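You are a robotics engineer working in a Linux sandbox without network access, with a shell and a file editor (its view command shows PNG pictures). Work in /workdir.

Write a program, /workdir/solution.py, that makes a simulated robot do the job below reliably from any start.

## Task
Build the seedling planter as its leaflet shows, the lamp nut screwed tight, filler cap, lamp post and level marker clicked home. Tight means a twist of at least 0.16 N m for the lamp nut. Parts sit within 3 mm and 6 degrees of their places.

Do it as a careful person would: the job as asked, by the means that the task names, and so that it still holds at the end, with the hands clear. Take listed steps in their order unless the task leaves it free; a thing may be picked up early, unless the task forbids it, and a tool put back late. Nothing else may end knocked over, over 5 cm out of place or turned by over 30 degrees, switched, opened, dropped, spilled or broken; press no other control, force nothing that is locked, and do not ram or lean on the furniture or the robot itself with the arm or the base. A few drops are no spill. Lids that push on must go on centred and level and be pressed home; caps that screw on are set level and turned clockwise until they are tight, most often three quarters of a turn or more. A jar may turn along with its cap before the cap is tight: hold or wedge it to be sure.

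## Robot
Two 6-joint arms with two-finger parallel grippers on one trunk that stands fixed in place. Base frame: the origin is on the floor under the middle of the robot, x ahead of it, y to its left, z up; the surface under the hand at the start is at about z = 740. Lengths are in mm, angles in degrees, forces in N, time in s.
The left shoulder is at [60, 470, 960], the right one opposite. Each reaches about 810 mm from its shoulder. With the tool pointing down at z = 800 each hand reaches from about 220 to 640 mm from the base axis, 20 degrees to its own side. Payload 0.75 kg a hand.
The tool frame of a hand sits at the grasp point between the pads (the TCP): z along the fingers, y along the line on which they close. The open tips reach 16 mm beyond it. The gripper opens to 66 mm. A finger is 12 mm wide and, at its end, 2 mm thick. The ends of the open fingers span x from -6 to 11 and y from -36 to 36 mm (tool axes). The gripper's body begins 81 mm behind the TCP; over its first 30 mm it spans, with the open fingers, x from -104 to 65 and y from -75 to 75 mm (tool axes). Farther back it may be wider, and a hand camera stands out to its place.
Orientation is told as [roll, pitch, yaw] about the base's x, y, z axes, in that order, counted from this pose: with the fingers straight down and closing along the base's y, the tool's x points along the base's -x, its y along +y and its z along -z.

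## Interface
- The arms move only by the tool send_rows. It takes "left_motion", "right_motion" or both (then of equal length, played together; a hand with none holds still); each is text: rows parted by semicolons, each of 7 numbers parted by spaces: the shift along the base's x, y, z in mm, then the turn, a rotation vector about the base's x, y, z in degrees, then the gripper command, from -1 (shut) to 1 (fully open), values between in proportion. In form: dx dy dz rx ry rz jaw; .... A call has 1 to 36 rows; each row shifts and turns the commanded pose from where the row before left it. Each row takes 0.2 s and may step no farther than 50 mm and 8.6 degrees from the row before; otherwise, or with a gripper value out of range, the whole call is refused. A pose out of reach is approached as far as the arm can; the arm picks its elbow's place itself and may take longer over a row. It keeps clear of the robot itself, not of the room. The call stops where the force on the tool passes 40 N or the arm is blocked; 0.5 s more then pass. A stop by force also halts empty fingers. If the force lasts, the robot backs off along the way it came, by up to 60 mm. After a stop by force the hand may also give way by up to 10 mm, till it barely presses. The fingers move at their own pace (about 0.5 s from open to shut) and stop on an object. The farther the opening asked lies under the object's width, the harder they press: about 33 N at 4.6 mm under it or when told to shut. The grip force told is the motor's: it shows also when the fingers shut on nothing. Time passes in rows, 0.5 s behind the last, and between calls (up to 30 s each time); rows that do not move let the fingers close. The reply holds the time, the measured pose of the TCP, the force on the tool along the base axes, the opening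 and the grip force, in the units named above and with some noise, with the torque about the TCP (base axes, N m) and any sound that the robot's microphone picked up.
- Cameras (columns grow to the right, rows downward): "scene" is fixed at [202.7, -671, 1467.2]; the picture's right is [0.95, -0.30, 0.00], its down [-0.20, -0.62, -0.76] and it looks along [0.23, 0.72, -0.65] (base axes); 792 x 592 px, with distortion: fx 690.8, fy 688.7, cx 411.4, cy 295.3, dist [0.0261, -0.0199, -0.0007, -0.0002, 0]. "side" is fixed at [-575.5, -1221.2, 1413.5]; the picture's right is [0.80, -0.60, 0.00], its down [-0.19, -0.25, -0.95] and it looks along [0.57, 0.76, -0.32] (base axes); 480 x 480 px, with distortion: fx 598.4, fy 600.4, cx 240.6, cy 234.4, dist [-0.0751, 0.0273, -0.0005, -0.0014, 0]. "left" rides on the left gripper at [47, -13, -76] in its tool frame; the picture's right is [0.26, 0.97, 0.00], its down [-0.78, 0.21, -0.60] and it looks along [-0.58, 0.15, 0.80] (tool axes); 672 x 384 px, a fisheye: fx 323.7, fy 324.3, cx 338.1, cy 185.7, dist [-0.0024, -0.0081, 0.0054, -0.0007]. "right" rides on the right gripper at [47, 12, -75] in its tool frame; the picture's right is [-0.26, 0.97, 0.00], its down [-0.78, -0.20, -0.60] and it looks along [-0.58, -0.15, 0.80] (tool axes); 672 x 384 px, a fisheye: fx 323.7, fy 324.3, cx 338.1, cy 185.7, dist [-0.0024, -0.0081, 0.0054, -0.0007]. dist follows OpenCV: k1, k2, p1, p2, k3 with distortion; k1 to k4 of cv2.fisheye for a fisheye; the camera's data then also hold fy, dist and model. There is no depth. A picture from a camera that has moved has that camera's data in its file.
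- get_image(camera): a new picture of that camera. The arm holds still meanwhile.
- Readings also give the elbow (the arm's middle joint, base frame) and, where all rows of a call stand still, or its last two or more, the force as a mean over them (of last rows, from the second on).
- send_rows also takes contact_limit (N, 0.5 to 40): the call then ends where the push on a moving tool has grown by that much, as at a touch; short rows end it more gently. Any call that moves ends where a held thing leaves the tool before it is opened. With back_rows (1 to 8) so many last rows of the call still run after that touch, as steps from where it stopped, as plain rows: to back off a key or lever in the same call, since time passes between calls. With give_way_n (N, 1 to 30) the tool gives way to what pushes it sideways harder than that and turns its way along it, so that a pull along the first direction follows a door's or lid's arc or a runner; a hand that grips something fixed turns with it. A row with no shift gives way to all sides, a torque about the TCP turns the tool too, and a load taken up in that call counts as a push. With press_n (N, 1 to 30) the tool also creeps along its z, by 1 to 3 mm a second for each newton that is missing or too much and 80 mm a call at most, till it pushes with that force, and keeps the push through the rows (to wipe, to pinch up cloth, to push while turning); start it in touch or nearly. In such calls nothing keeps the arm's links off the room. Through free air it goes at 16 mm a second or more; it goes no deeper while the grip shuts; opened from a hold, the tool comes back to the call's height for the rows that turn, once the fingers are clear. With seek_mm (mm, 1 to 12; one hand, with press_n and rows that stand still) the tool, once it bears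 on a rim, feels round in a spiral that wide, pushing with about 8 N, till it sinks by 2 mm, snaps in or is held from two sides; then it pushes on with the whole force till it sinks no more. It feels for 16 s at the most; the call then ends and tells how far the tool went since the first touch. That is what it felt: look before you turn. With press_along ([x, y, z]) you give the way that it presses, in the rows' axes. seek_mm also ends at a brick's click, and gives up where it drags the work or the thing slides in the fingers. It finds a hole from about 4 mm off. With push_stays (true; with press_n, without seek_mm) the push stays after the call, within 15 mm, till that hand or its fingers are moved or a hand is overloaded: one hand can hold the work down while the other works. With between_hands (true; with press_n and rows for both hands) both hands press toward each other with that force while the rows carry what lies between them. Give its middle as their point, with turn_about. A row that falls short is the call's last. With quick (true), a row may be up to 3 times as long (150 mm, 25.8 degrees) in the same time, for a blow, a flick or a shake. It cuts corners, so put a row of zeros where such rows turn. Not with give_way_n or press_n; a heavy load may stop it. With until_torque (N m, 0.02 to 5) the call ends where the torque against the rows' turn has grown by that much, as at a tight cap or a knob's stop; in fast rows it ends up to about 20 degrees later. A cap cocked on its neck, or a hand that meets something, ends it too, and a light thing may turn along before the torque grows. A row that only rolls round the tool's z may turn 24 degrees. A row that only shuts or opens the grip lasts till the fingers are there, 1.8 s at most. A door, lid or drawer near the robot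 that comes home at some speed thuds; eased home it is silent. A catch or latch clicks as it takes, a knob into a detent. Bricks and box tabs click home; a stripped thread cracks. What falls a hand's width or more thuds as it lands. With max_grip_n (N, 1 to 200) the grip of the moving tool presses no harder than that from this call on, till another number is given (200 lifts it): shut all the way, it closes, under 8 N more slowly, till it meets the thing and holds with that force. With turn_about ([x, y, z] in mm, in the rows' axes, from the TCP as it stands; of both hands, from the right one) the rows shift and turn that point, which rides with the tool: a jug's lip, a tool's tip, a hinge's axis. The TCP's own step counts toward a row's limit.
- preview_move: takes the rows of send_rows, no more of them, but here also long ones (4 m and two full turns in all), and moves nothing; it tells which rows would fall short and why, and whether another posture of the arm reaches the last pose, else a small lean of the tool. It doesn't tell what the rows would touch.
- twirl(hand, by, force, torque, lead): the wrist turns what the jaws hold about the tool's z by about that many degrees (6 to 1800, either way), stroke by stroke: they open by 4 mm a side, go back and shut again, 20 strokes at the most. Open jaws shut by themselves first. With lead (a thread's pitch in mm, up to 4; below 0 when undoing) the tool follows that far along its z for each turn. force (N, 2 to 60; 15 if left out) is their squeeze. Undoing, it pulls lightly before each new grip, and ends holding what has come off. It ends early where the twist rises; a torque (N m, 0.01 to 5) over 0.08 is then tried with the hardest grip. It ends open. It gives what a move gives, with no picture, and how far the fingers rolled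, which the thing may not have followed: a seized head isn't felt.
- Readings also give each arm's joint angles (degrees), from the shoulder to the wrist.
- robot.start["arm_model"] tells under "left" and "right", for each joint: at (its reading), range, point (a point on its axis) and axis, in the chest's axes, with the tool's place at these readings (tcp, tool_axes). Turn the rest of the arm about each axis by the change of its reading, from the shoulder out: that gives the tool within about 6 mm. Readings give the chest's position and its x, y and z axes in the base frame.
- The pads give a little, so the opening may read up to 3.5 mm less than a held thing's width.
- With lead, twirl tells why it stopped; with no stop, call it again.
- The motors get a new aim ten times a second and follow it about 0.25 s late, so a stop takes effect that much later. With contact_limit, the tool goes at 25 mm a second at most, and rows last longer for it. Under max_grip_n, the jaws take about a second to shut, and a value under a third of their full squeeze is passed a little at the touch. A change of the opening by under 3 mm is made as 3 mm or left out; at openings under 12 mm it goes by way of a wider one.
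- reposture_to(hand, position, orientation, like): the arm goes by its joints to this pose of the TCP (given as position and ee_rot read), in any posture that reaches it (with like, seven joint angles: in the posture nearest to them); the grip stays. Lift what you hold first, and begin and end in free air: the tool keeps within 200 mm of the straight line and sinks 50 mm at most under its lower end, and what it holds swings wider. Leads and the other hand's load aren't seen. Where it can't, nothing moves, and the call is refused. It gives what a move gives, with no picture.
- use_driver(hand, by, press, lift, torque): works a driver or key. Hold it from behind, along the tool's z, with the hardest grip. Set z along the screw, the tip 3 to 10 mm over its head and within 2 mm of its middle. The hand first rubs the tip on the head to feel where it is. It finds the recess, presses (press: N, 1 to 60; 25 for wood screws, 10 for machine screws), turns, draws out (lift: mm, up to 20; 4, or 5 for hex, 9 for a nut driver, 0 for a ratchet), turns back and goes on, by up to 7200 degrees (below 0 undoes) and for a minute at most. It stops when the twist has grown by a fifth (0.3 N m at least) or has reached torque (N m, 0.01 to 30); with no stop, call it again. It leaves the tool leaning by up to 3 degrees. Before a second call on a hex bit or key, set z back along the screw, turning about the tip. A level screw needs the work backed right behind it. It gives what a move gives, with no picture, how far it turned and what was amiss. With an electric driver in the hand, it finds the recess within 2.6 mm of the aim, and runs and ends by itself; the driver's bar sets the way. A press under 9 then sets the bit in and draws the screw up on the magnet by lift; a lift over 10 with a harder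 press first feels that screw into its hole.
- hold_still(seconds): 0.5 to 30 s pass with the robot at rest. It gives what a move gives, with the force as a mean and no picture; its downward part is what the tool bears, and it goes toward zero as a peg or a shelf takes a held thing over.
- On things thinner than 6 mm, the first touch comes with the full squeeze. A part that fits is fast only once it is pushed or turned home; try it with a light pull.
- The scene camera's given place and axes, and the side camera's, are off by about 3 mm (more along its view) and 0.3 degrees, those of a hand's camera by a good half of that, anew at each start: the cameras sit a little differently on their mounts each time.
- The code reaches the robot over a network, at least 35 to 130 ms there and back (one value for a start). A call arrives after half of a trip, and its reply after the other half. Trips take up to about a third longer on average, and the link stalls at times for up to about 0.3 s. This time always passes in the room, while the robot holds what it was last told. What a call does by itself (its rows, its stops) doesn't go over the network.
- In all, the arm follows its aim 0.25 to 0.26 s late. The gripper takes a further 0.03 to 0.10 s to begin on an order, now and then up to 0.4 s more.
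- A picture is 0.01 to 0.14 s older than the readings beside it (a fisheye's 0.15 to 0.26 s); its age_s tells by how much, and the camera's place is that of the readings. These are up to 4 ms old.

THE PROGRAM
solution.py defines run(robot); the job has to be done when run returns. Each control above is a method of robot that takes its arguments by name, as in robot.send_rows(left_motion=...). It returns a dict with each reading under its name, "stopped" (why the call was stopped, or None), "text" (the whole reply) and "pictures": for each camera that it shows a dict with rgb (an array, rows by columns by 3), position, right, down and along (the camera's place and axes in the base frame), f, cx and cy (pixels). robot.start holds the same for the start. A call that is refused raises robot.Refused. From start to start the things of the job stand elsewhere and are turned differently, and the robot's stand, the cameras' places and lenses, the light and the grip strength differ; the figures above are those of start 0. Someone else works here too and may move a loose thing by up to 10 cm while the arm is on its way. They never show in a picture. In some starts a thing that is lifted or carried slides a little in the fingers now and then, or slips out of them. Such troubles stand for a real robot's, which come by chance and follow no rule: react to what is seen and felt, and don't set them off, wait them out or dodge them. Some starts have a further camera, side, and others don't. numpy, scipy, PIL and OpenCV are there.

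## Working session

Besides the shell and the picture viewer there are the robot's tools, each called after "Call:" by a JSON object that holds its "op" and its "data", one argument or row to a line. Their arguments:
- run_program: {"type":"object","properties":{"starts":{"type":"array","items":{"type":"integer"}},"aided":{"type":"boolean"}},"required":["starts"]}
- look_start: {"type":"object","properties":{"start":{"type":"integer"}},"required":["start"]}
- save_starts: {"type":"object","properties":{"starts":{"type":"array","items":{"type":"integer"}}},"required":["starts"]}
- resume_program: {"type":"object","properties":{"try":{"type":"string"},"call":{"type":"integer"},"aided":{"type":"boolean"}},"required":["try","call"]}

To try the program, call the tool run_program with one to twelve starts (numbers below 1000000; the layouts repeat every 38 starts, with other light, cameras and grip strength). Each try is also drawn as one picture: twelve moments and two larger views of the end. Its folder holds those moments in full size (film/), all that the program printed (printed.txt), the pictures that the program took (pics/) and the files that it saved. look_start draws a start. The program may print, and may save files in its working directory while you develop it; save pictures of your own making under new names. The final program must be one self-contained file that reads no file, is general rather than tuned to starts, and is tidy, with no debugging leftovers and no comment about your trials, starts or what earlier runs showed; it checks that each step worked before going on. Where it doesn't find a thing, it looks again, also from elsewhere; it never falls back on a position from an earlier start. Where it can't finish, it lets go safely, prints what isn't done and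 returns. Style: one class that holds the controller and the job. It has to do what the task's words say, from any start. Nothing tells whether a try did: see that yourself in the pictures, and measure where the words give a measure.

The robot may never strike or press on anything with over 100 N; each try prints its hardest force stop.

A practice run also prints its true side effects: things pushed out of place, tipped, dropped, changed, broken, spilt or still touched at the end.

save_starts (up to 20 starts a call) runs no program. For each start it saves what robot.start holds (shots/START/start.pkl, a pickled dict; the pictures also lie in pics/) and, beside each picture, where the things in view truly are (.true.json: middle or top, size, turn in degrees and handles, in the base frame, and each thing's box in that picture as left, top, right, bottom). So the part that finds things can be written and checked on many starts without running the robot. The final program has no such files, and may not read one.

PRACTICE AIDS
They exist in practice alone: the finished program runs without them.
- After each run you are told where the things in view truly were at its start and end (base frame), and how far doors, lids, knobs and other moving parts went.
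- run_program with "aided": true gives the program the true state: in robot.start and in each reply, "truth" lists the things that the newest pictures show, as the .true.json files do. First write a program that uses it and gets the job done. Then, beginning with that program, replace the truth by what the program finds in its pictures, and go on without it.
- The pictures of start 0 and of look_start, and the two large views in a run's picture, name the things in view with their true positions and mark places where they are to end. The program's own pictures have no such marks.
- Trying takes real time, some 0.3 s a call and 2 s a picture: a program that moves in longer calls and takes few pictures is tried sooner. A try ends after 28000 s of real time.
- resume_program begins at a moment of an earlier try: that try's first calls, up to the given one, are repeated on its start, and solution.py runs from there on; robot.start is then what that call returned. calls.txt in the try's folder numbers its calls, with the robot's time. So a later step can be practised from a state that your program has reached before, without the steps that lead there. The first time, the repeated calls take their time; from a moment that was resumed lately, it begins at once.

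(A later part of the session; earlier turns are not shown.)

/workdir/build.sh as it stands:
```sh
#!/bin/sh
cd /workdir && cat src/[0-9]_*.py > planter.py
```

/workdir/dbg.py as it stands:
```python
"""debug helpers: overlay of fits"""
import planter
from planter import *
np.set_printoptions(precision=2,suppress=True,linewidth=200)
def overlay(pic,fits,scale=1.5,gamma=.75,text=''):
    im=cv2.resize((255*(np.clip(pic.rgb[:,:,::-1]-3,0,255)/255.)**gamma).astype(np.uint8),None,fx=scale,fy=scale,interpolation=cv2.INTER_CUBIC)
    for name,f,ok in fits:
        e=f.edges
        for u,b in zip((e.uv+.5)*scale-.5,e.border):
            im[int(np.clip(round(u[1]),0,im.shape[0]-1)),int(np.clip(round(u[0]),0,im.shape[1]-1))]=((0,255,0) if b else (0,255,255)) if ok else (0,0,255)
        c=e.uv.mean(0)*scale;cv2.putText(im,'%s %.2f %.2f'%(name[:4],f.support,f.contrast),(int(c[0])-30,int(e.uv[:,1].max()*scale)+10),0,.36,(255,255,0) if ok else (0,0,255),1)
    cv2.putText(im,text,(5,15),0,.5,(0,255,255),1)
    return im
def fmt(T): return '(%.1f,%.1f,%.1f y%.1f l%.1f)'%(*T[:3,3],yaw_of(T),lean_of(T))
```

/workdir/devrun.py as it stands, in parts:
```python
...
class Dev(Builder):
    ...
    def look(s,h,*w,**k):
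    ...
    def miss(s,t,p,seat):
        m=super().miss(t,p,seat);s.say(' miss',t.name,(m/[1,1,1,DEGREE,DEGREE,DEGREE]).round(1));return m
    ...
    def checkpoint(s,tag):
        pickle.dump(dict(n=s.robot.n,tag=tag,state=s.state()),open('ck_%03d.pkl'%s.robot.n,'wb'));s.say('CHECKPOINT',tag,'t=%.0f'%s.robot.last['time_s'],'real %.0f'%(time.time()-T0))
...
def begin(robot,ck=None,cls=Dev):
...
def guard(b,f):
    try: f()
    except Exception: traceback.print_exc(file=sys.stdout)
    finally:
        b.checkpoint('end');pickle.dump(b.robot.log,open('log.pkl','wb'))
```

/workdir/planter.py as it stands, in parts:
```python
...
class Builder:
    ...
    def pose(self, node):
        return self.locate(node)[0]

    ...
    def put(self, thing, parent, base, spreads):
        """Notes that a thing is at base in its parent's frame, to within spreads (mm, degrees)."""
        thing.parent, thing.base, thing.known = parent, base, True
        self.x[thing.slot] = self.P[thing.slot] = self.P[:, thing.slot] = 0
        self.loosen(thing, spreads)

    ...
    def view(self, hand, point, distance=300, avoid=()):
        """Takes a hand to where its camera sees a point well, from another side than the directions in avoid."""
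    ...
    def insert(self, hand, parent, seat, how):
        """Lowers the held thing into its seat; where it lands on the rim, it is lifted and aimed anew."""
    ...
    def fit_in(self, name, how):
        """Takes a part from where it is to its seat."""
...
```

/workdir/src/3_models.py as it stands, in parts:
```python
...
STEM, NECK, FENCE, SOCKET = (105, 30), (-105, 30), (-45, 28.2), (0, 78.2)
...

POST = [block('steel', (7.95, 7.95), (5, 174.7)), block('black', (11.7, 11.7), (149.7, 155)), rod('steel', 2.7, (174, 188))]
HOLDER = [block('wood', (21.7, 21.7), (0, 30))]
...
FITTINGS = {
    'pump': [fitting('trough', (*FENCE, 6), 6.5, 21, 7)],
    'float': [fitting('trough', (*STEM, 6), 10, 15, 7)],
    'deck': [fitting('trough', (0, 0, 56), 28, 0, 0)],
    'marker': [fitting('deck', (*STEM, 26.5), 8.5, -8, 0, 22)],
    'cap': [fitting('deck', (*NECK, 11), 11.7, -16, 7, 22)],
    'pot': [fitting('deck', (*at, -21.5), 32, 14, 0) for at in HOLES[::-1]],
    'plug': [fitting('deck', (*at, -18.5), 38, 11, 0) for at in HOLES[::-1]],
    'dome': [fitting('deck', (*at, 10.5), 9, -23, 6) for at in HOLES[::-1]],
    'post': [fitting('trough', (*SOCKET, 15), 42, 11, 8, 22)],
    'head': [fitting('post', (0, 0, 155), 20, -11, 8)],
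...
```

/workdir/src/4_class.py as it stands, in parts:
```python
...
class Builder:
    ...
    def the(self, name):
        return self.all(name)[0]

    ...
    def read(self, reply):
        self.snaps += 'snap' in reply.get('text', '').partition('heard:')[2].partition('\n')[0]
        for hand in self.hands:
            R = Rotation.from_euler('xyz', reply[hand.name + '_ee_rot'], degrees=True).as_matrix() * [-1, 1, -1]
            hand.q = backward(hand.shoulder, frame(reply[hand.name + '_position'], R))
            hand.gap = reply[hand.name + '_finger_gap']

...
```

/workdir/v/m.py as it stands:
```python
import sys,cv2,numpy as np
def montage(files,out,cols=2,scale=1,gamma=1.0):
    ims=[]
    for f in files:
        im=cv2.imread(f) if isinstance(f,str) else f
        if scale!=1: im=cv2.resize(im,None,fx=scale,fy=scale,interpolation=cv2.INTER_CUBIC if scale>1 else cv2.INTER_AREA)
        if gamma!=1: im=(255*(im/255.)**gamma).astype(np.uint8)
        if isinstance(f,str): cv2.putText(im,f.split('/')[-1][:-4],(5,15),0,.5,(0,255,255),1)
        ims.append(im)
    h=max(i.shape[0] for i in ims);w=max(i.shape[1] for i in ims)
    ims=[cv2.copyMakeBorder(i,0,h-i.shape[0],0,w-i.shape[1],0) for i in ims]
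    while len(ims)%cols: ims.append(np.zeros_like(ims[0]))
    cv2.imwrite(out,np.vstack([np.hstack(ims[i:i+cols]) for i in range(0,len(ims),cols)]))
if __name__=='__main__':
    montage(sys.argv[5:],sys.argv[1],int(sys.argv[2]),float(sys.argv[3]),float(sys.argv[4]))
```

Call:
{"op": "resume_program", "data": {
  "try": "017_start1",
  "call": 215,
  "aided": true
}}

```text
start 1: the program ran to its end; ended at 787 s after 230 calls; force stops 2, the hardest at 40 N; side effects: none; picture: runs/018_start1/film.png
truly, at the start (base frame, mm): planter trough middle [574.0, 36.0, 771.0], turned -99.0 degrees; water pump middle [397.0, 163.0, 765.0], turned -114.0 degrees; level float middle [413.0, 79.0, 782.0], turned -77.0 degrees; planter deck middle [548.0, 278.0, 757.0], turned 5.0 degrees; net pot middle [342.0, 301.0, 760.0], turned -106.0 degrees; seedling plug middle [372.0, 385.0, 770.0], turned -111.0 degrees; grow dome middle [338.0, -269.0, 760.0], turned -130.0 degrees; net pot middle [489.0, 405.0, 760.0], turned -110.0 degrees; seedling plug middle [528.0, 489.0, 770.0], turned -38.0 degrees; grow dome middle [416.0, -371.0, 760.0], turned -126.0 degrees; net pot middle [596.0, 399.0, 760.0], turned -66.0 degrees; seedling plug middle [607.0, 509.0, 770.0], turned -2.0 degrees; grow dome middle [567.0, -377.0, 760.0], turned -73.0 degrees; net pot middle [777.0, 364.0, 760.0], turned -95.0 degrees; seedling plug middle [694.0, 472.0, 770.0], turned 53.0 degrees; grow dome middle [752.0, -351.0, 760.0], turned -87.0 degrees
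truly, at the end (base frame, mm): planter trough middle [397.0, 4.0, 771.0], turned 179.0 degrees; level float middle [291.0, -6.0, 788.0], turned -78.0 degrees; planter deck middle [397.0, 23.0, 813.0], turned 179.0 degrees; net pot middle [291.0, 47.0, 794.0], turned -106.0 degrees; seedling plug middle [292.0, 47.0, 806.0], turned -111.0 degrees; grow dome middle [291.0, 47.0, 826.0], turned -131.0 degrees; net pot middle [361.0, 47.0, 794.0], turned -106.0 degrees; seedling plug middle [361.0, 47.0, 806.0], turned -35.0 degrees; grow dome middle [361.0, 47.0, 826.0], turned -154.0 degrees; net pot middle [431.0, 44.0, 794.0], turned -68.0 degrees; seedling plug middle [431.0, 43.0, 806.0], turned -2.0 degrees; grow dome middle [432.0, 44.0, 826.0], turned -91.0 degrees; net pot middle [503.0, 43.0, 794.0], turned -111.0 degrees; seedling plug middle [504.0, 43.0, 806.0], turned 67.0 degrees; grow dome middle [503.0, 43.0, 826.0], turned -23.0 degrees; grow lamp middle [534.0, -233.0, 751.0], turned 180.0 degrees
7  6.6  3.9  4.8 -0.2]
#391  miss dome [-2.3  0.4  6.9  2.7  2.9 -0. ]
#392  miss dome [-2.6  0.3  7.6  0.3  0.4 -0.2]
#393  miss dome [-2.2  1.3  6.9  0.6  0.4 -0.1]
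#395  look r dome[0.73/0.43/55] d=[ 0.2 -0.1 -0.2  0.4 -0.2 -0. ] deck[1.00/0.82/38] d=[ 0.2 -0.2 -0.  -0.  -0.   0. ]
#398  miss dome [ 2.2 -3.4  7.   3.9  4.3  0.3]
#399  miss dome [-1.7 -1.   6.   4.2  4.7  0.1]
#400  miss dome [-1.6 -1.1  6.3  2.6  3.2 -0.1]
#401  miss dome [-1.6 -0.6  7.6  0.1  0.4  0. ]
#402  miss dome [-1.5  0.8  6.5  0.4  0.1  0. ]
#403  grip 54 gap 54.4 F 0.0
#405  look r dome[0.55/0.28/58] d=[ 1.4 -2.3  0.1 -0.4  1.7  0. ] deck[1.00/0.86/51] d=[ 0.1 -0.  -0.  -0.  -0.   0. ]
#405  miss dome [ 1.3 -2.3  0.1 -0.4  1.7 -0. ]
#405 CHECKPOINT dome t=700 real 633
#405 PICK dome (560.1,-381.4,740.3 y-0.0 l0.0) right cost 0.6 tilt 20 [  5.  37.   6.  24.  32. 123.]
#407  look r dome[0.84/0.65/44] d=[ 0.8  0.5 -0.1 -0.   0.   0. ]
#411  grip 0 gap 43.2 F 32.5
#413  look r dome[0.67/0.54/33] d=[-0.1 -0.4 -3.1 -0.4  0.5 -0. ]
#416  look r dome[0.47/0.38/30] d=[-1.2 -0.9  1.1 -1.3  1.3  0. ] deck[1.00/0.82/31] d=[-0.3 -0.1 -0.  -0.   0.  -0. ]
#418  miss dome [ 0.6 -2.9  4.8  3.7  4.5 -0. ]
#419  miss dome [-2.4 -0.2  3.6  4.   4.8 -0.1]
#420  miss dome [-3.1 -0.7  1.1  2.1  3.3  0.2]
#421  miss dome [-1.  -1.9 -2.1 -0.8  0.3 -0.1]
#422  miss dome [-0.6 -1.1 -2.1 -0.6  0.2 -0.2]
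#423  grip 54 gap 53.6 F 0.0
#425  look r dome[0.89/0.43/44] d=[ 0.3 -0.2  0.1 -0.2  0.1  0.1] deck[0.90/0.74/46] d=[-0.  -0.4  0.  -0.  -0.   0.1]
#425  miss dome [ 0.3  0.2  0.1 -0.2  0.1  0. ]
#425 CHECKPOINT dome t=743 real 710
#425 PICK dome (744.8,-352.5,739.7 y0.0 l0.0) right cost 7.5 tilt 52 [  4.  61. -28.  71.  20.  96.]
#428  look r dome[0.64/0.58/74] d=[ 0.7 -1.4 -0.1 -0.  -0.  -0. ]
#432  grip 0 gap 43.2 F 32.6
#434  look r dome[0.91/0.47/56] d=[-0.4  0.5  0.3  0.3  0.3 -0.1]
#436  look r dome[0.77/0.69/56] d=[-0.6 -0.6 -1.8 -1.1  1.9 -0.1] deck[0.90/0.60/30] d=[-0.   0.1  0.  -0.   0.   0.1]
#438  miss dome [ 2.3  1.2  5.9 -4.6  4.3 -0. ]
#439  miss dome [ 0.5  0.3  5.5 -5.   4.2  0.6]
#440  miss dome [ 1.3  0.2  6.  -2.9  2.4 -0.1]
#441  miss dome [ 2.   0.7  7.  -0.4  0.   0. ]
#442  miss dome [ 2.9  1.1  6.4 -0.2 -0.8  0.1]
#443  grip 54 gap 54.0 F 0.0
#445  look r dome[0.86/0.83/57] d=[ 0.4  0.3 -0.7 -0.5 -2.2 -0. ] deck[0.97/0.87/32] d=[-0.2 -0.1  0.  -0.   0.  -0. ]
#445  miss dome [ 0.6  0.3 -0.7 -0.5 -2.2  0. ]
#445 CHECKPOINT dome t=787 real 795
#445 CHECKPOINT end t=787 real 795
```

```bash
cd /workdir && R=$(ls -d runs/* | tail -1); grep -v " grip " $R/printed.txt | head -80 | cut -c1-200
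```

```text
#215 PICK pot (335.8,299.0,739.8 y-0.0 l0.1) left cost 0.0 tilt 0 [-32.  17.  36.  -0.  34.  12.]
#218  look l pot[0.98/0.75/52] d=[-0.3  0.9  0.  -0.  -0.  -0. ]
#224  look l pot[0.59/0.50/44] d=[-0.  -0.1 -0.5  0.1 -0.5 -0. ]
#226  look l pot[0.47/0.44/45] d=[ 0.5  0.1 -0.3  0.1  0.   0. ] deck[0.98/0.85/90] d=[ 0.3 -0.6  0.1  0.   0.  -0.1]
#232  miss pot [ 0.7 -2.1  6.  -0.1  0.2 -0.2]
#235  look l pot[1.00/0.72/52] d=[-0.5  0.9  1.7  0.3  0.7  0. ] deck[0.96/0.88/85] d=[ 0.1 -0.1  0.   0.   0.   0. ]
#235  miss pot [-0.6  0.9  1.7  0.3  0.7 -0. ]
#235 CHECKPOINT pot t=409 real 164
#235 PICK pot (482.8,404.6,739.9 y0.0 l0.1) left cost 0.0 tilt 0 [-9. 30. 11. -0. 45. 21.]
#237  look l pot[1.00/0.82/52] d=[ 0.3  0.1  0.  -0.  -0.  -0. ]
#243  look l pot[0.80/0.63/44] d=[ 0.1  0.6 -1.6  1.   0.1  0. ]
#245  look l pot[0.39/0.21/38] d=[ 0.6  0.1 -1.1  0.1 -0.  -0. ] deck[0.96/0.76/113] d=[ 0.2  0.2  0.1  0.   0.  -0. ]
#247  miss pot [-0.5  0.9  4.4  0.3  0.4 -0.1]
#250  look l pot[1.00/0.74/52] d=[ 0.2 -0.3  1.   0.6  1.7 -0.1] deck[0.92/0.82/138] d=[-0.  -0.1  0.   0.   0.  -0.1]
#250  miss pot [ 0.3 -0.2  1.   0.6  1.7 -0. ]
#250 CHECKPOINT pot t=432 real 198
#250 PICK pot (590.1,397.6,739.6 y-0.0 l0.1) left cost 0.0 tilt 0 [ -8.  48. -23.   0.  62. -23.]
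#252  look l pot[1.00/0.88/52] d=[ 0.3 -0.  -0.   0.  -0.   0. ]
#258  look l pot[0.78/0.66/45] d=[-0.5  0.5 -2.2  0.6  1.8  0. ]
#260  look l pot[0.51/0.24/45] d=[-0.2  0.1 -0.2 -0.  -0.1  0.1] deck[1.00/0.89/78] d=[ 0.2  0.2 -0.   0.   0.  -0. ]
#263  miss pot [-0.1 -0.7  5.2 -0.1  0.2  0. ]
#266  look l pot[1.00/0.81/52] d=[ 0.2 -0.3  1.1 -0.3  1.6 -0. ] deck[1.00/0.89/86] d=[-0.2  0.  -0.   0.   0.  -0. ]
#266  miss pot [ 0.4 -0.3  1.2 -0.3  1.6 -0. ]
#266 CHECKPOINT pot t=458 real 236
#266 PICK pot (771.1,362.3,739.5 y0.0 l0.1) left cost 3.0 tilt 38 [-10.  66. -48.  11.  33. 162.]
#268  look l pot[0.80/0.54/60] d=[-0.1  0.1  0.  -0.  -0.  -0. ]
#275  look l pot[0.67/0.73/39] d=[ 3.6  0.  -2.8 -0.2 -3.8  0.1]
#277  look l pot[0.74/0.75/31] d=[-0.2  0.6  0.   0.5 -0.2 -0.2] deck[1.00/0.78/47] d=[-0.4  0.2 -0.  -0.  -0.   0.1]
#283  miss pot [ 1.3  0.2  5.7 -0.  -0.5  0.2]
#286  look l pot[0.96/0.49/52] d=[-0.7 -0.5  0.7  0.5  0.6  0. ] deck[1.00/0.73/43] d=[-0.1 -0.2 -0.  -0.   0.   0. ]
#286  miss pot [-0.6 -0.2  0.7  0.5  0.6  0. ]
#286 CHECKPOINT pot t=493 real 292
#286 PICK plug (365.9,385.2,740.2 y-0.0 l0.1) left cost 0.0 tilt 0 [-16.  15.  38.   0.  34.  28.]
#288  look l plug[0.86/0.87/90] d=[-0.1 -0.3  0.  -0.  -0.   0. ]
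#294  look l plug[0.96/0.89/67] d=[ 0.5 -0.7 -0.6 -1.3 -1.3 -0. ]
#296  look l plug[0.99/0.71/67] d=[-0.3  0.3  0.3  0.4  0.6 -0. ] deck[1.00/0.91/56] d=[ 0.1 -0.4 -0.   0.   0.   0. ]
#299  miss plug [ 0.2 -0.1  5.2  0.1 -0.  -0.1]
#302  look l plug[0.88/0.66/42] d=[ 0.2 -0.  -0.  -0.2 -0.4  0. ] deck[0.98/0.87/59] d=[-0.1 -0.   0.   0.   0.   0. ]
#302  miss plug [ 0.4  0.  -0.  -0.2 -0.4  0. ]
#302 CHECKPOINT plug t=519 real 327
#302 PICK plug (523.1,488.5,740.0 y0.0 l0.1) left cost 0.0 tilt 0 [ 2. 35.  1. -0. 51. 32.]
#304  look l plug[0.78/0.91/90] d=[-1.  -0.4  0.  -0.  -0.  -0. ]
#310  look l plug[0.97/0.88/66] d=[ 0.7 -0.7 -0.1 -1.1 -1.3  0. ]
#312  look l plug[0.89/0.59/66] d=[-0.6  0.1  0.2  0.3  0.4  0. ] deck[0.95/0.76/44] d=[ 0.   0.2 -0.   0.  -0.  -0. ]
#318  miss plug [ 0.3 -1.   7.1  0.  -0.  -0. ]
#321  look l plug[0.68/0.61/66] d=[-0.1  1.4  0.2  1.5  1.1 -0.1] deck[0.88/0.80/49] d=[ 0.2 -0.  -0.   0.  -0.  -0.1]
#321  miss plug [-0.2  1.4  0.2  1.5  1.1  0. ]
#321 CHECKPOINT plug t=549 real 367
#321 PICK plug (602.4,508.4,740.4 y0.0 l0.0) left cost 0.0 tilt 0 [  4.  48. -24.  -0.  63. 138.]
#323  look l plug[0.74/0.85/90] d=[ 0.3  0.1 -0.1 -0.   0.  -0. ]
#329  look l plug[0.97/0.88/66] d=[-1.4 -1.1 -0.1 -1.7  1.2  0. ]
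#331  look l plug[0.82/0.74/66] d=[-0.4  0.7 -0.3  0.1  0.4 -0. ] deck[1.00/0.88/49] d=[ 0.   0.2 -0.   0.   0.  -0. ]
#333  miss plug [ 0.7 -0.6  8.2  0.3 -0.2  0.2]
#336  look l plug[0.80/0.67/41] d=[-0.1 -0.6 -0.1  0.6 -0.5 -0. ] deck[0.98/0.85/55] d=[-0.2 -0.  -0.   0.   0.  -0. ] LOST dome
#336  miss plug [ 0.1 -0.6 -0.1  0.6 -0.5 -0. ]
#336 CHECKPOINT plug t=574 real 397
#336 PICK plug (688.5,471.0,739.9 y-0.0 l0.1) left cost 0.5 tilt 20 [   4.   55.  -34.  -14.   51. -140.]
#339  look l plug[0.55/0.63/44] d=[-0.1 -0.2 -0.   0.  -0.   0. ]
#345  look l plug[0.90/0.79/29] d=[-0.9 -0.  -3.7  0.6  1.2  0. ]
#348  look l plug[0.97/0.87/29] d=[-0.5  0.5 -0.   0.3  0.5  0. ] deck[1.00/0.84/53] d=[-0.3  0.  -0.  -0.  -0.   0. ]
#351  miss plug [ 0.1 -0.5  6.2  0.1 -0.1  0.1]
#354  look l plug[1.00/0.94/44] d=[-0.9  0.4 -0.9  0.2 -0.7 -0. ] deck[1.00/0.87/61] d=[-0.3  0.  -0.   0.  -0.  -0. ]
#354  miss plug [-0.6  0.3 -0.8  0.2 -0.7  0. ]
#354 CHECKPOINT plug t=613 real 444
#354 PICK dome (331.2,-272.9,740.0 y0.0 l0.0) right cost 0.0 tilt 0 [35. 21. 33.  1. 33. 67.]
#357  look r dome[0.61/0.57/74] d=[-1.4  1.7 -0.  -0.   0.  -0. ] +dome
#363  look r dome[0.79/0.42/56] d=[-0.1 -0.8  0.2 -0.5  0.7 -0. ]
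#365  look r dome[0.73/0.19/55] d=[0.2 0.3 0.3 0.5 0.8 0. ] deck[0.98/0.95/56] d=[ 0.4 -0.1 -0.   0.   0.   0.1]
#368  miss dome [-2.4 -2.6  7.4  3.8 -4.1  0. ]
#369  miss dome [ 2.4  0.4  6.7  4.3 -4.7  0.1]
#370  miss dome [ 2.3  0.3  6.6  2.9 -2.9  0.1]
#371  miss dome [-0.6 -2.3  0.1 -0.3  0.1 -0.1]
#372  miss dome [ 0.1  0.4  0.1 -0.2  0.2  0. ]
#375  look r dome[0.85/0.30/74] d=[ 0.7 -0.8  0.7 -0.8 -1.6 -0. ] deck[0.91/0.86/69] d=[-0.1  0.1  0.   0.   0.  -0. ]
#375  miss dome [ 0.9 -0.8  0.7 -0.8 -1.6 -0. ]
#375 CHECKPOINT dome t=652 real 515
#375 PICK dome (408.5,-376.5,740.3 y-0.0 l0.0) right cost 0.2 tilt 10 [ 10.  23.  31.  18.  30. -77.]
#377  look r dome[0.69/0.49/74] d=[-0.   1.1  0.1  0.   0.  -0. ]
#383  look r dome[0.72/0.42/53] d=[ 0.   0.8 -0.   0.3  0.1  0. ]
#385  look r dome[0.72/0.45/54] d=[-0.5  0.2 -0.1  0.5 -0.5  0.1] deck[1.00/0.85/36] d=[-0.1  0.3 -0.  -0.  -0.  -0.1]
```

```bash
cd /workdir
R=runs/018_start1; python v/m.py v/a.png 3 0.62 1 $R/ov/{363,365,375,385,395,405,416,436,445}.jpg
```

```text
(no output)
```

View /workdir/v/a.png

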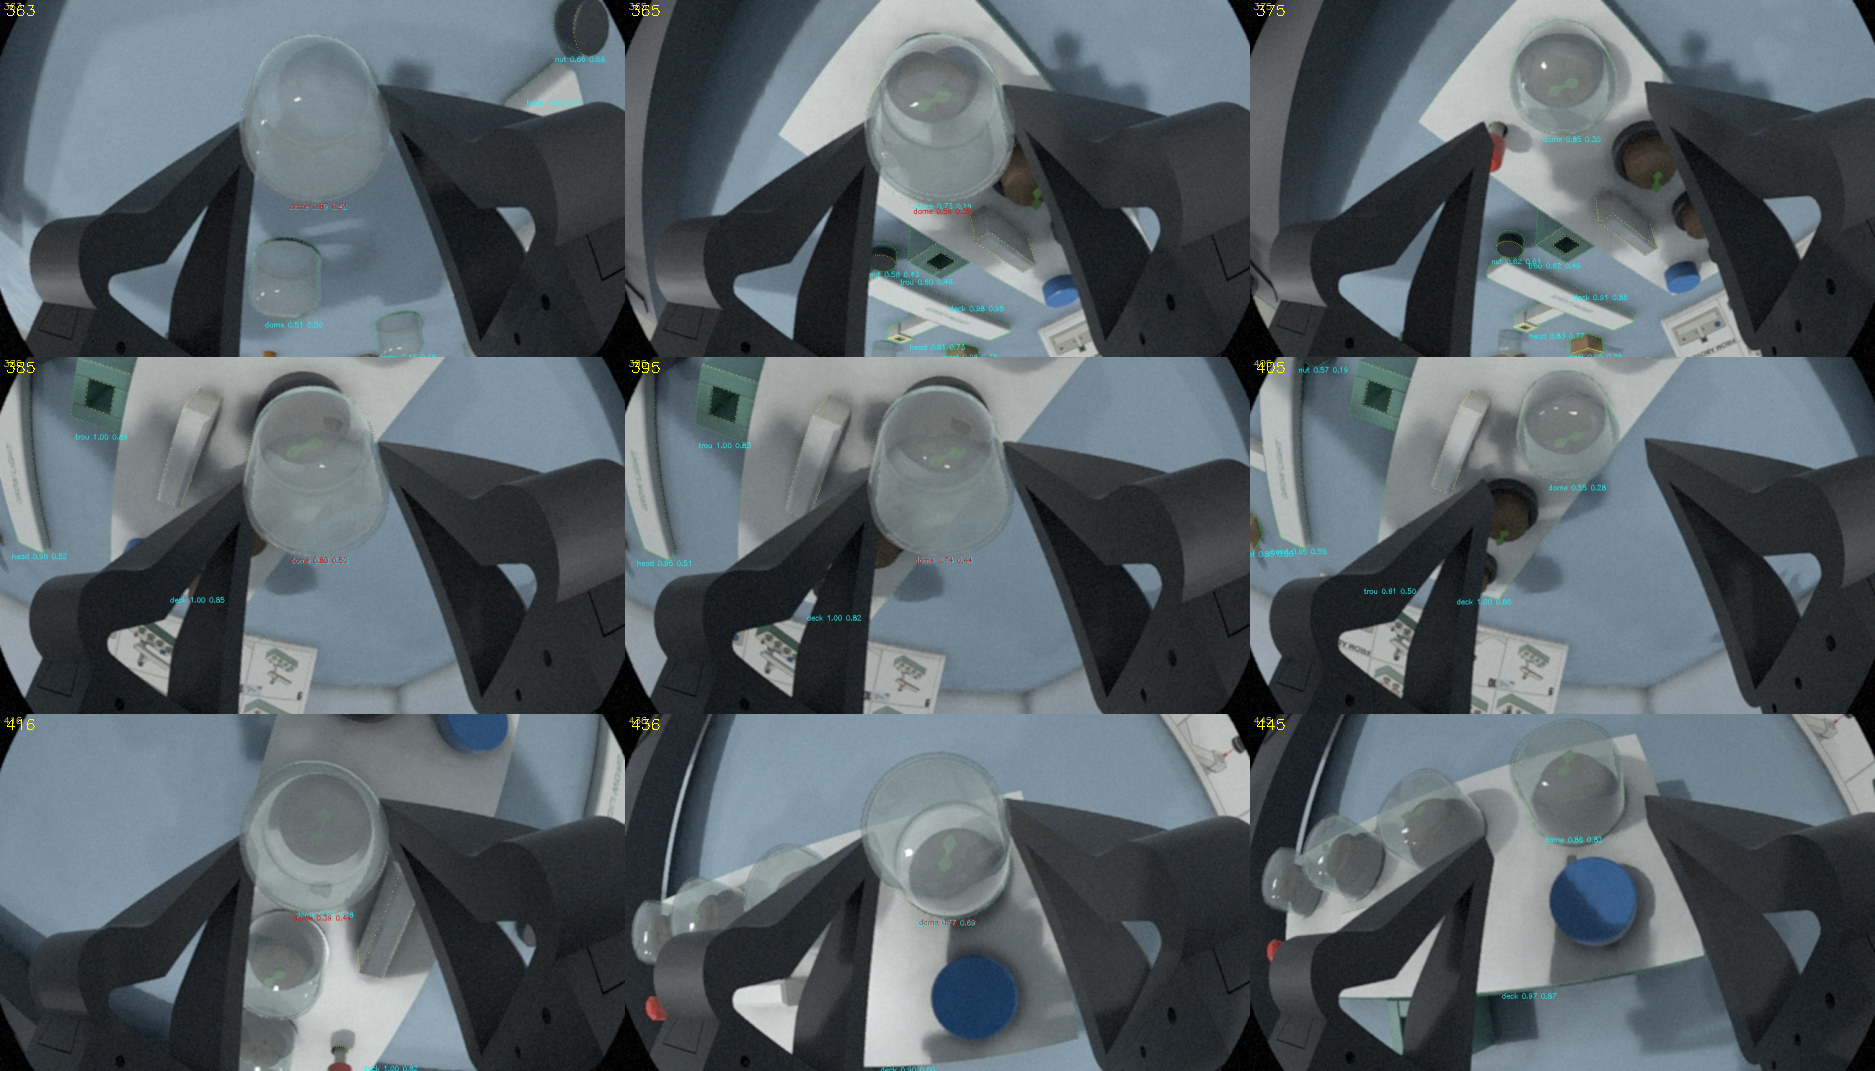

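```bash
cd /workdir && python - <<'E'
p='src/3_models.py';s=open(p).read()
s=s.replace("(*at, -21.5), 32,","(*at, -21.5), 32,").replace("(*at, -18.5), 38,","(*at, -19.5), 39,")
open(p,'w').write(s)
p='src/4_class.py';s=open(p).read()
s=s.replace("""'snap' in reply.get('text', '').partition('heard:')[2].partition('\\n')[0]""","""'snap' in (reply.get('heard') or '')""")
open(p,'w').write(s)
E
./build.sh; cat > solution.py <<'E'
import sys;sys.path.insert(0,'/workdir')
from devrun import *
def run(robot):
    b=begin(robot,'/workdir/runs/018_start1/ck_445.pkl');b.verbose=2
    def f():
        for n in ('post',):
            t=b.the(n);how=FITTINGS[n][0];b.fit_in(n,how);b.miss(t,t.parent,how.seat);b.checkpoint(n)
    guard(b,f)
E
```

```text
(no output)
```

Call:
{"op": "resume_program", "data": {
  "try": "018_start1",
  "call": 445,
  "aided": true
}}

```text
start 1: the program ran to its end; ended at 825 s after 21 calls; force stops 0; side effects: none; picture: runs/019_start1/film.png
truly, at the start (base frame, mm): planter trough middle [574.0, 36.0, 771.0], turned -99.0 degrees; water pump middle [397.0, 163.0, 765.0], turned -114.0 degrees; level float middle [413.0, 79.0, 782.0], turned -77.0 degrees; planter deck middle [548.0, 278.0, 757.0], turned 5.0 degrees; net pot middle [342.0, 301.0, 760.0], turned -106.0 degrees; seedling plug middle [372.0, 385.0, 770.0], turned -111.0 degrees; grow dome middle [338.0, -269.0, 760.0], turned -130.0 degrees; net pot middle [489.0, 405.0, 760.0], turned -110.0 degrees; seedling plug middle [528.0, 489.0, 770.0], turned -38.0 degrees; grow dome middle [416.0, -371.0, 760.0], turned -126.0 degrees; net pot middle [596.0, 399.0, 760.0], turned -66.0 degrees; seedling plug middle [607.0, 509.0, 770.0], turned -2.0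 degrees; grow dome middle [567.0, -377.0, 760.0], turned -73.0 degrees; net pot middle [777.0, 364.0, 760.0], turned -95.0 degrees; seedling plug middle [694.0, 472.0, 770.0], turned 53.0 degrees; grow dome middle [752.0, -351.0, 760.0], turned -87.0 degrees
truly, at the end (base frame, mm): planter trough middle [397.0, 4.0, 771.0], turned 179.0 degrees; water pump middle [442.0, -6.0, 771.0], turned -1.0 degrees; level float middle [291.0, -6.0, 788.0], turned -78.0 degrees; planter deck middle [397.0, 23.0, 813.0], turned 179.0 degrees; net pot middle [291.0, 47.0, 794.0], turned -106.0 degrees; seedling plug middle [292.0, 47.0, 806.0], turned -111.0 degrees; grow dome middle [291.0, 47.0, 826.0], turned -131.0 degrees; net pot middle [361.0, 47.0, 794.0], turned -106.0 degrees; seedling plug middle [361.0, 47.0, 806.0], turned -35.0 degrees; grow dome middle [361.0, 47.0, 826.0], turned -154.0 degrees; net pot middle [431.0, 44.0, 794.0], turned -68.0 degrees; seedling plug middle [431.0, 43.0, 806.0], turned -2.0 degrees; grow dome middle [432.0, 44.0, 826.0], turned -91.0 degrees; net pot middle [503.0, 43.0, 794.0], turned -111.0 degrees; seedling plug middle [504.0, 43.0, 806.0], turned 67.0 degrees; grow dome middle [503.0, 43.0, 826.0], turned -23.0 degrees
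 -0.9 -0.6] 
#450    drive r 4 mv [-0.4  2.8 -1.8  0.4 -1.6 -0.3] err [-0.03  0.08 -0.15  0.14  0.14  0.07] tcp [ 0.1 -0.  -0.2] 
#451    drive r 1 mv [-0.   0.4 -0.2 -0.1 -0.3 -0.1] err [ 0.06  0.06 -0.01 -0.22  0.05  0.06] tcp [-0.2  0.1 -0.6] 
#452  grip 0 gap 15.1 F 32.4
#453    drive r 5 mv [ 0.  -1.6 -5.8  1.1  7.2 -1.8] err [ 0.03  0.42 -0.3  -0.31  0.23  0.22] tcp [ 0.5 -0.5 -2.9] C F[-2.1, -0.4, -9.0] gap 15.1
#454  look r post[0.97/0.38/31] d=[-1.2  1.2  0.5  0.4  0.2 -0.6]
#455    drive r 15 mv [ 43.  -17.4  24.5 -17.8   9.   48.6] err [-0.02  0.45 -0.2   0.25  0.09 -0.22] tcp [-0.1  0.7 -3.3] 
#456  look r post[0.90/0.28/30] d=[-0.3  0.5  0.2  0.2 -0.  -0.1] trough[0.47/0.64/76] d=[ 0.1  0.1  0.  -0.   0.   0.2]
#457    drive r 4 mv [-5.6 -2.7  4.   8.6 -6.3 -5.5] err [ 0.17 -0.03 -0.1  -0.29  0.23  0.08] tcp [-0.6  0.3  1. ] 
#458    drive r 3 mv [-0.2  0.7  1.   0.2 -1.   0.3] err [ 0.03 -0.15  0.07 -0.21 -0.45  0.49] tcp [0.7 1.1 1.6] C F[1.8, 4.3, 6.2] gap 15.1
#458  miss post [-2.2  1.2 37.7  5.6  5.8 -0.3]
#459    drive r 4 mv [-0.7  0.1  0.1 -1.6  0.7 -0.9] err [ 0.45 -0.09 -0.02  1.08 -0.13  0.66] tcp [-5.5  4.7 -0.1] C F[-5.0, -1.9, 0.3] gap 15.1
#459  miss post [ 0.3 -5.8 36.6  4.7  5.7 -0.4]
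#460    drive r 2 mv [ 2.1  1.1 -0.9 -4.3  1.7  2.4] err [ 0.23 -0.15 -0.08  0.46 -0.13  0.31] tcp [-2.5  2.6  1.4] C F[-6.3, -10.4, -1.1] gap 15.1
#460  miss post [ 1.2 -5.1 36.   2.5  3.3 -0.2]
#461    drive r 3 mv [ 3.5  2.  -1.6 -4.6  2.8  3.7] err [-0.18 -0.1  -0.18  0.25 -0.   -0.26] tcp [ 1.1 -0.1  1.6] C F[-4.9, -12.4, -1.6] gap 15.1
#461  miss post [-2.5 -1.7 33.6 -0.3  0.7 -0.1]
   #462 send_rows   ['heard: snap']
#462    drive r 4 mv [ 0.2  2.2  4.  -2.  -5.3  3.8] err [ 0.09 -1.47 -0.41 -0.58  0.33 -0.13] tcp [ 1.8  1.4 16.4] C F[0.2, 4.2, 20.6] gap 15.1
#462  miss post [ 3.1  2.7 12.1  0.7 -0.8  0.1]
#463    send r (393.1,-55.0,767.2 y-0.8 l1.2) F [1.3, 3.5, 8.0] T [-0.03, 0.18, 0.01] gap 15.1
#463    drive r 1 mv [-0.  0.  0.  0. -0. -0.] err [ 0.07 -0.05  0.08 -0.14 -0.01  0.14] tcp [-0.3  0.   0.2] C F[1.3, 3.5, 8.0] gap 15.1
#464  grip 25 gap 24.8 F 0.0
#465    drive r 5 mv [ 2.6 -4.1 -1.   1.   5.7 -0.7] err [-0.04  0.08 -0.35  0.19  0.25 -0.35] tcp [0.3 0.5 1. ] C F[0.5, -0.8, -7.8] gap 24.8
#466  look r post[0.59/0.61/69] d=[ 0.1 -0.3  1.3  0.2 -0.5 -0.8] trough[0.32/0.67/73] d=[-0.2  0.   0.  -0.  -0.   0.1]
#466  miss post [ 0.3 -0.3  1.3  0.3 -0.5 -0.8]
#466 CHECKPOINT post t=825 real 644
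#466 CHECKPOINT end t=825 real 644
```

```bash
cd /workdir && R=$(ls -d runs/* | tail -1); head -40 $R/printed.txt | cut -c1-200; python v/m.py v/a.png 2 0.9 1 $(ls $R/ov/*.jpg | head -4)
```

```text
#445 PICK post (678.9,-298.1,740.1 y0.0 l0.2) right cost 1.2 tilt 30 [  19.   42.  -30.  -12.   48. -154.]
#447    drive r 42 mv [ -15.3  -14.2   -5.8  -79.2    7.4 -237.7] err [ 0.22  0.01 -0.29 -0.14  0.44  0.19] tcp [-0.7  1.7  1.2] 
#448  look r post[0.99/0.32/144] d=[ 0.7 -0.  -0.   0.   0.   0. ]
#449    drive r 4 mv [-0.8  4.3 -2.7  0.4 -2.  -0.7] err [ 0.05  0.19 -0.37 -0.31  0.77  0.09] tcp [-0.7 -0.9 -0.6] 
#450    drive r 4 mv [-0.4  2.8 -1.8  0.4 -1.6 -0.3] err [-0.03  0.08 -0.15  0.14  0.14  0.07] tcp [ 0.1 -0.  -0.2] 
#451    drive r 1 mv [-0.   0.4 -0.2 -0.1 -0.3 -0.1] err [ 0.06  0.06 -0.01 -0.22  0.05  0.06] tcp [-0.2  0.1 -0.6] 
#452  grip 0 gap 15.1 F 32.4
#453    drive r 5 mv [ 0.  -1.6 -5.8  1.1  7.2 -1.8] err [ 0.03  0.42 -0.3  -0.31  0.23  0.22] tcp [ 0.5 -0.5 -2.9] C F[-2.1, -0.4, -9.0] gap 15.1
#454  look r post[0.97/0.38/31] d=[-1.2  1.2  0.5  0.4  0.2 -0.6]
#455    drive r 15 mv [ 43.  -17.4  24.5 -17.8   9.   48.6] err [-0.02  0.45 -0.2   0.25  0.09 -0.22] tcp [-0.1  0.7 -3.3] 
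#456  look r post[0.90/0.28/30] d=[-0.3  0.5  0.2  0.2 -0.  -0.1] trough[0.47/0.64/76] d=[ 0.1  0.1  0.  -0.   0.   0.2]
#457    drive r 4 mv [-5.6 -2.7  4.   8.6 -6.3 -5.5] err [ 0.17 -0.03 -0.1  -0.29  0.23  0.08] tcp [-0.6  0.3  1. ] 
#458    drive r 3 mv [-0.2  0.7  1.   0.2 -1.   0.3] err [ 0.03 -0.15  0.07 -0.21 -0.45  0.49] tcp [0.7 1.1 1.6] C F[1.8, 4.3, 6.2] gap 15.1
#458  miss post [-2.2  1.2 37.7  5.6  5.8 -0.3]
#459    drive r 4 mv [-0.7  0.1  0.1 -1.6  0.7 -0.9] err [ 0.45 -0.09 -0.02  1.08 -0.13  0.66] tcp [-5.5  4.7 -0.1] C F[-5.0, -1.9, 0.3] gap 15.1
#459  miss post [ 0.3 -5.8 36.6  4.7  5.7 -0.4]
#460    drive r 2 mv [ 2.1  1.1 -0.9 -4.3  1.7  2.4] err [ 0.23 -0.15 -0.08  0.46 -0.13  0.31] tcp [-2.5  2.6  1.4] C F[-6.3, -10.4, -1.1] gap 15.1
#460  miss post [ 1.2 -5.1 36.   2.5  3.3 -0.2]
#461    drive r 3 mv [ 3.5  2.  -1.6 -4.6  2.8  3.7] err [-0.18 -0.1  -0.18  0.25 -0.   -0.26] tcp [ 1.1 -0.1  1.6] C F[-4.9, -12.4, -1.6] gap 15.1
#461  miss post [-2.5 -1.7 33.6 -0.3  0.7 -0.1]
   #462 send_rows   ['heard: snap']
#462    drive r 4 mv [ 0.2  2.2  4.  -2.  -5.3  3.8] err [ 0.09 -1.47 -0.41 -0.58  0.33 -0.13] tcp [ 1.8  1.4 16.4] C F[0.2, 4.2, 20.6] gap 15.1
#462  miss post [ 3.1  2.7 12.1  0.7 -0.8  0.1]
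#463    send r (393.1,-55.0,767.2 y-0.8 l1.2) F [1.3, 3.5, 8.0] T [-0.03, 0.18, 0.01] gap 15.1
#463    drive r 1 mv [-0.  0.  0.  0. -0. -0.] err [ 0.07 -0.05  0.08 -0.14 -0.01  0.14] tcp [-0.3  0.   0.2] C F[1.3, 3.5, 8.0] gap 15.1
#464  grip 25 gap 24.8 F 0.0
#465    drive r 5 mv [ 2.6 -4.1 -1.   1.   5.7 -0.7] err [-0.04  0.08 -0.35  0.19  0.25 -0.35] tcp [0.3 0.5 1. ] C F[0.5, -0.8, -7.8] gap 24.8
#466  look r post[0.59/0.61/69] d=[ 0.1 -0.3  1.3  0.2 -0.5 -0.8] trough[0.32/0.67/73] d=[-0.2  0.   0.  -0.  -0.   0.1]
#466  miss post [ 0.3 -0.3  1.3  0.3 -0.5 -0.8]
#466 CHECKPOINT post t=825 real 644
#466 CHECKPOINT end t=825 real 644
```

View /workdir/v/a.png

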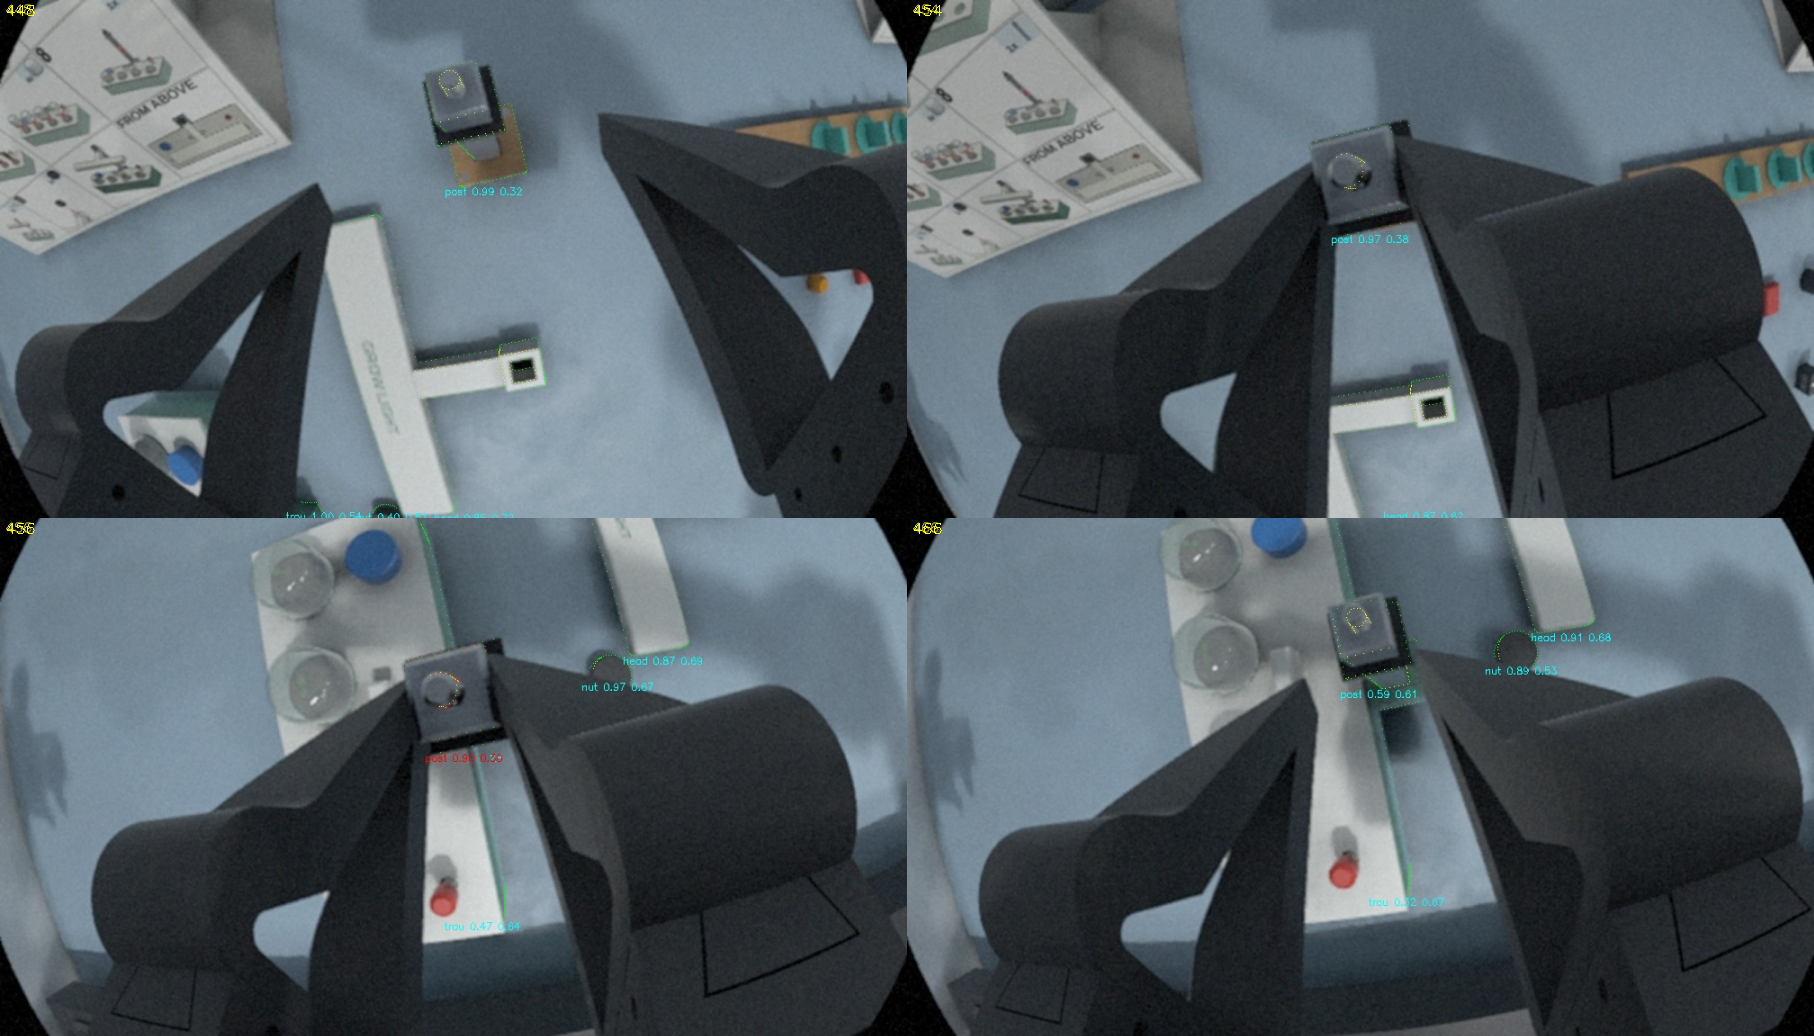

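```bash
cd /workdir && python - <<'E'
p='src/3_models.py';s=open(p).read()
s=s.replace("(*SOCKET, 15), 42, 11, 8, 22)","(*SOCKET, 27), 25, 11, 8, 22)").replace("(7.95, 7.95), (5, 174.7)","(7.95, 7.95), (10, 174.7)")
open(p,'w').write(s)
E
./build.sh; cat > solution.py <<'E'
import sys;sys.path.insert(0,'/workdir')
from devrun import *
def run(robot):
    b=begin(robot,'/workdir/runs/019_start1/ck_466.pkl');b.verbose=2
    def f():
        post=b.the('post');tr=b.the('trough');h=b.hands[1];how=FITTINGS['post'][0]
        b.put(post,tr,how.seat,[1,1,3,1,1,1]);b.look(h,post,tr);b.miss(post,tr,how.seat)
        S=[]
        for i in range(2):
            S.append(b.view(h,b.pose(post)[:3,3]+[0,0,120],230,S));b.look(h,post,b.the('deck'));b.miss(post,tr,how.seat)
        b.checkpoint('postseen')
        for n in ('head',):
            t=b.the(n);how=FITTINGS[n][0];b.fit_in(n,how);b.miss(t,t.parent,how.seat);b.checkpoint(n)
    guard(b,f)
E
```

```text
(no output)
```

Call:
{"op": "resume_program", "data": {
  "try": "019_start1",
  "call": 466,
  "aided": true
}}

```text
start 1: the program ran to its end; ended at 852 s after 15 calls; force stops 0; side effects: pl lamp is still touched; pl lamp does not stay where it was left; picture: runs/020_start1/film.png
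truly, at the start (base frame, mm): planter trough middle [574.0, 36.0, 771.0], turned -99.0 degrees; water pump middle [397.0, 163.0, 765.0], turned -114.0 degrees; level float middle [413.0, 79.0, 782.0], turned -77.0 degrees; planter deck middle [548.0, 278.0, 757.0], turned 5.0 degrees; net pot middle [342.0, 301.0, 760.0], turned -106.0 degrees; seedling plug middle [372.0, 385.0, 770.0], turned -111.0 degrees; grow dome middle [338.0, -269.0, 760.0], turned -130.0 degrees; net pot middle [489.0, 405.0, 760.0], turned -110.0 degrees; seedling plug middle [528.0, 489.0, 770.0], turned -38.0 degrees; grow dome middle [416.0, -371.0, 760.0], turned -126.0 degrees; net pot middle [596.0, 399.0, 760.0], turned -66.0 degrees; seedling plug middle [607.0, 509.0, 770.0], turned -2.0 degrees; grow dome middle [567.0, -377.0, 760.0], turned -73.0 degrees; net pot middle [777.0, 364.0, 760.0], turned -95.0 degrees; seedling plug middle [694.0, 472.0, 770.0], turned 53.0 degrees; grow dome middle [752.0, -351.0, 760.0], turned -87.0 degrees
truly, at the end (base frame, mm): planter trough middle [397.0, 4.0, 771.0], turned 179.0 degrees; level float middle [291.0, -6.0, 788.0], turned -78.0 degrees; planter deck middle [397.0, 23.0, 813.0], turned 179.0 degrees; net pot middle [291.0, 47.0, 794.0], turned -106.0 degrees; seedling plug middle [292.0, 47.0, 806.0], turned -111.0 degrees; grow dome middle [291.0, 47.0, 826.0], turned -131.0 degrees; net pot middle [361.0, 47.0, 794.0], turned -106.0 degrees; seedling plug middle [361.0, 47.0, 806.0], turned -35.0 degrees; grow dome middle [361.0, 47.0, 826.0], turned -154.0 degrees; net pot middle [431.0, 44.0, 794.0], turned -68.0 degrees; seedling plug middle [431.0, 43.0, 806.0], turned -2.0 degrees; grow dome middle [432.0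, 44.0, 826.0], turned -91.0 degrees; net pot middle [503.0, 43.0, 794.0], turned -111.0 degrees; seedling plug middle [504.0, 43.0, 806.0], turned 67.0 degrees; grow dome middle [503.0, 43.0, 826.0], turned -23.0 degrees; grow lamp middle [395.0, -1.0, 964.0], turned 179.0 degrees
   0.   0.1]
#467  miss post [ 0.3 -0.5  0.4  0.   0.1  0.4]
#468    drive r 6 mv [ -8.4  11.7 -34.3  18.4  25.  -19.8] err [ 0.02 -0.11 -0.07  0.09  0.02  0.12] tcp [-0.5  0.3  1.4] 
#469  look r post[0.94/0.81/71] d=[ 0.6  0.6 -0.6  0.1 -0.2 -0.2] deck[1.00/0.99/66] d=[ 0.6  0.   0.  -0.   0.  -0.1]
#469  miss post [ 0.2  0.  -0.3  0.1 -0.1  0.2]
#470    drive r 13 mv [-19.   -1.9   7.9  27.2   0.8  42.6] err [ 0.04 -0.17  0.36 -0.06  0.09 -0.23] tcp [-1.4 -0.8 -0.5] 
#471  look r post[0.73/0.75/79] d=[ 0.1  0.4 -0.6  0.   0.  -0. ] deck[1.00/0.98/63] d=[-0.2  0.4  0.  -0.   0.  -0.1]
#471  miss post [ 0.2  0.1 -0.8  0.2 -0.1  0.2]
#471 CHECKPOINT postseen t=832 real 72
#471 PICK head (528.3,-290.5,740.1 y179.5 l0.0) right cost 0.4 tilt 10 [ 23.  47. -14.  12.  52. 109.]
#472    drive r 31 mv [-14.4  10.2  20.6  -4.  -32.5 190.5] err [ 0.12 -0.17  0.26 -0.27 -0.51  0.24] tcp [0.4 0.3 0.2] 
#473  look r head[0.98/0.87/169] d=[ 0.3 -0.5 -0.   0.   0.   0.1]
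#474    drive r 4 mv [ 0.4  3.2 -0.1  0.6 -2.7 -0.6] err [ 0.08 -0.13  0.14 -0.05 -0.01  0.09] tcp [-0.7  0.3  0.5] 
#475    drive r 4 mv [ 0.3  2.4 -0.5  0.3 -1.9 -0.2] err [ 0.03 -0.05  0.06 -0.02  0.01  0.01] tcp [-0.3  0.1  0.2] 
#476    drive r 1 mv [ 0.   0.4 -0.1  0.1 -0.3 -0. ] err [ 0.01 -0.03  0.08 -0.01 -0.03 -0.02] tcp [-0.3 -0.  -0.1] 
#477  grip 0 gap 21.2 F 33.2
#478    drive r 3 mv [-0.  -2.4 -0.1 -0.3  2.4  0.6] err [ 0.1   0.28 -0.02 -0.13  0.07  0.15] tcp [-1.2  0.1 -2.6] C F[1.8, 0.9, -8.3] gap 21.2
#479  look r head[0.88/0.82/135] d=[ 0.3  1.4  0.1 -0.  -0.4  0. ]
#480    drive r 17 mv [ 29.1  -1.5 -36.   -5.   32.8  35.6] err [ 0.18  0.04  0.05 -0.19 -0.18  0.28] tcp [-0.7  1.1 -0.6] 
#481  look r head[0.84/0.74/129] d=[ 0.5 -0.1 -0.1 -0.1 -0.1  0.1] !post[] d=[0. 0. 0. 0. 0. 0.]
Traceback (most recent call last):
  File "/workdir/devrun.py", line 75, in guard
    try: f()
         ~^^
  File "solution.py", line 13, in f
    t=b.the(n);how=FITTINGS[n][0];b.fit_in(n,how);b.miss(t,t.parent,how.seat);b.checkpoint(n)
                                  ~~~~~~~~^^^^^^^
  File "/workdir/planter.py", line 1410, in fit_in
    self.insert(hand, parent, seat, how)
    ~~~~~~~~~~~^^^^^^^^^^^^^^^^^^^^^^^^^
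  File "/workdir/planter.py", line 1359, in insert
    self.aim_held(hand, parent)
    ~~~~~~~~~~~~~^^^^^^^^^^^^^^
  File "/workdir/planter.py", line 1314, in aim_held
    raise Trouble('the %s is not seen' % parent.name)
planter.Trouble: the post is not seen
#481 CHECKPOINT end t=852 real 96
```

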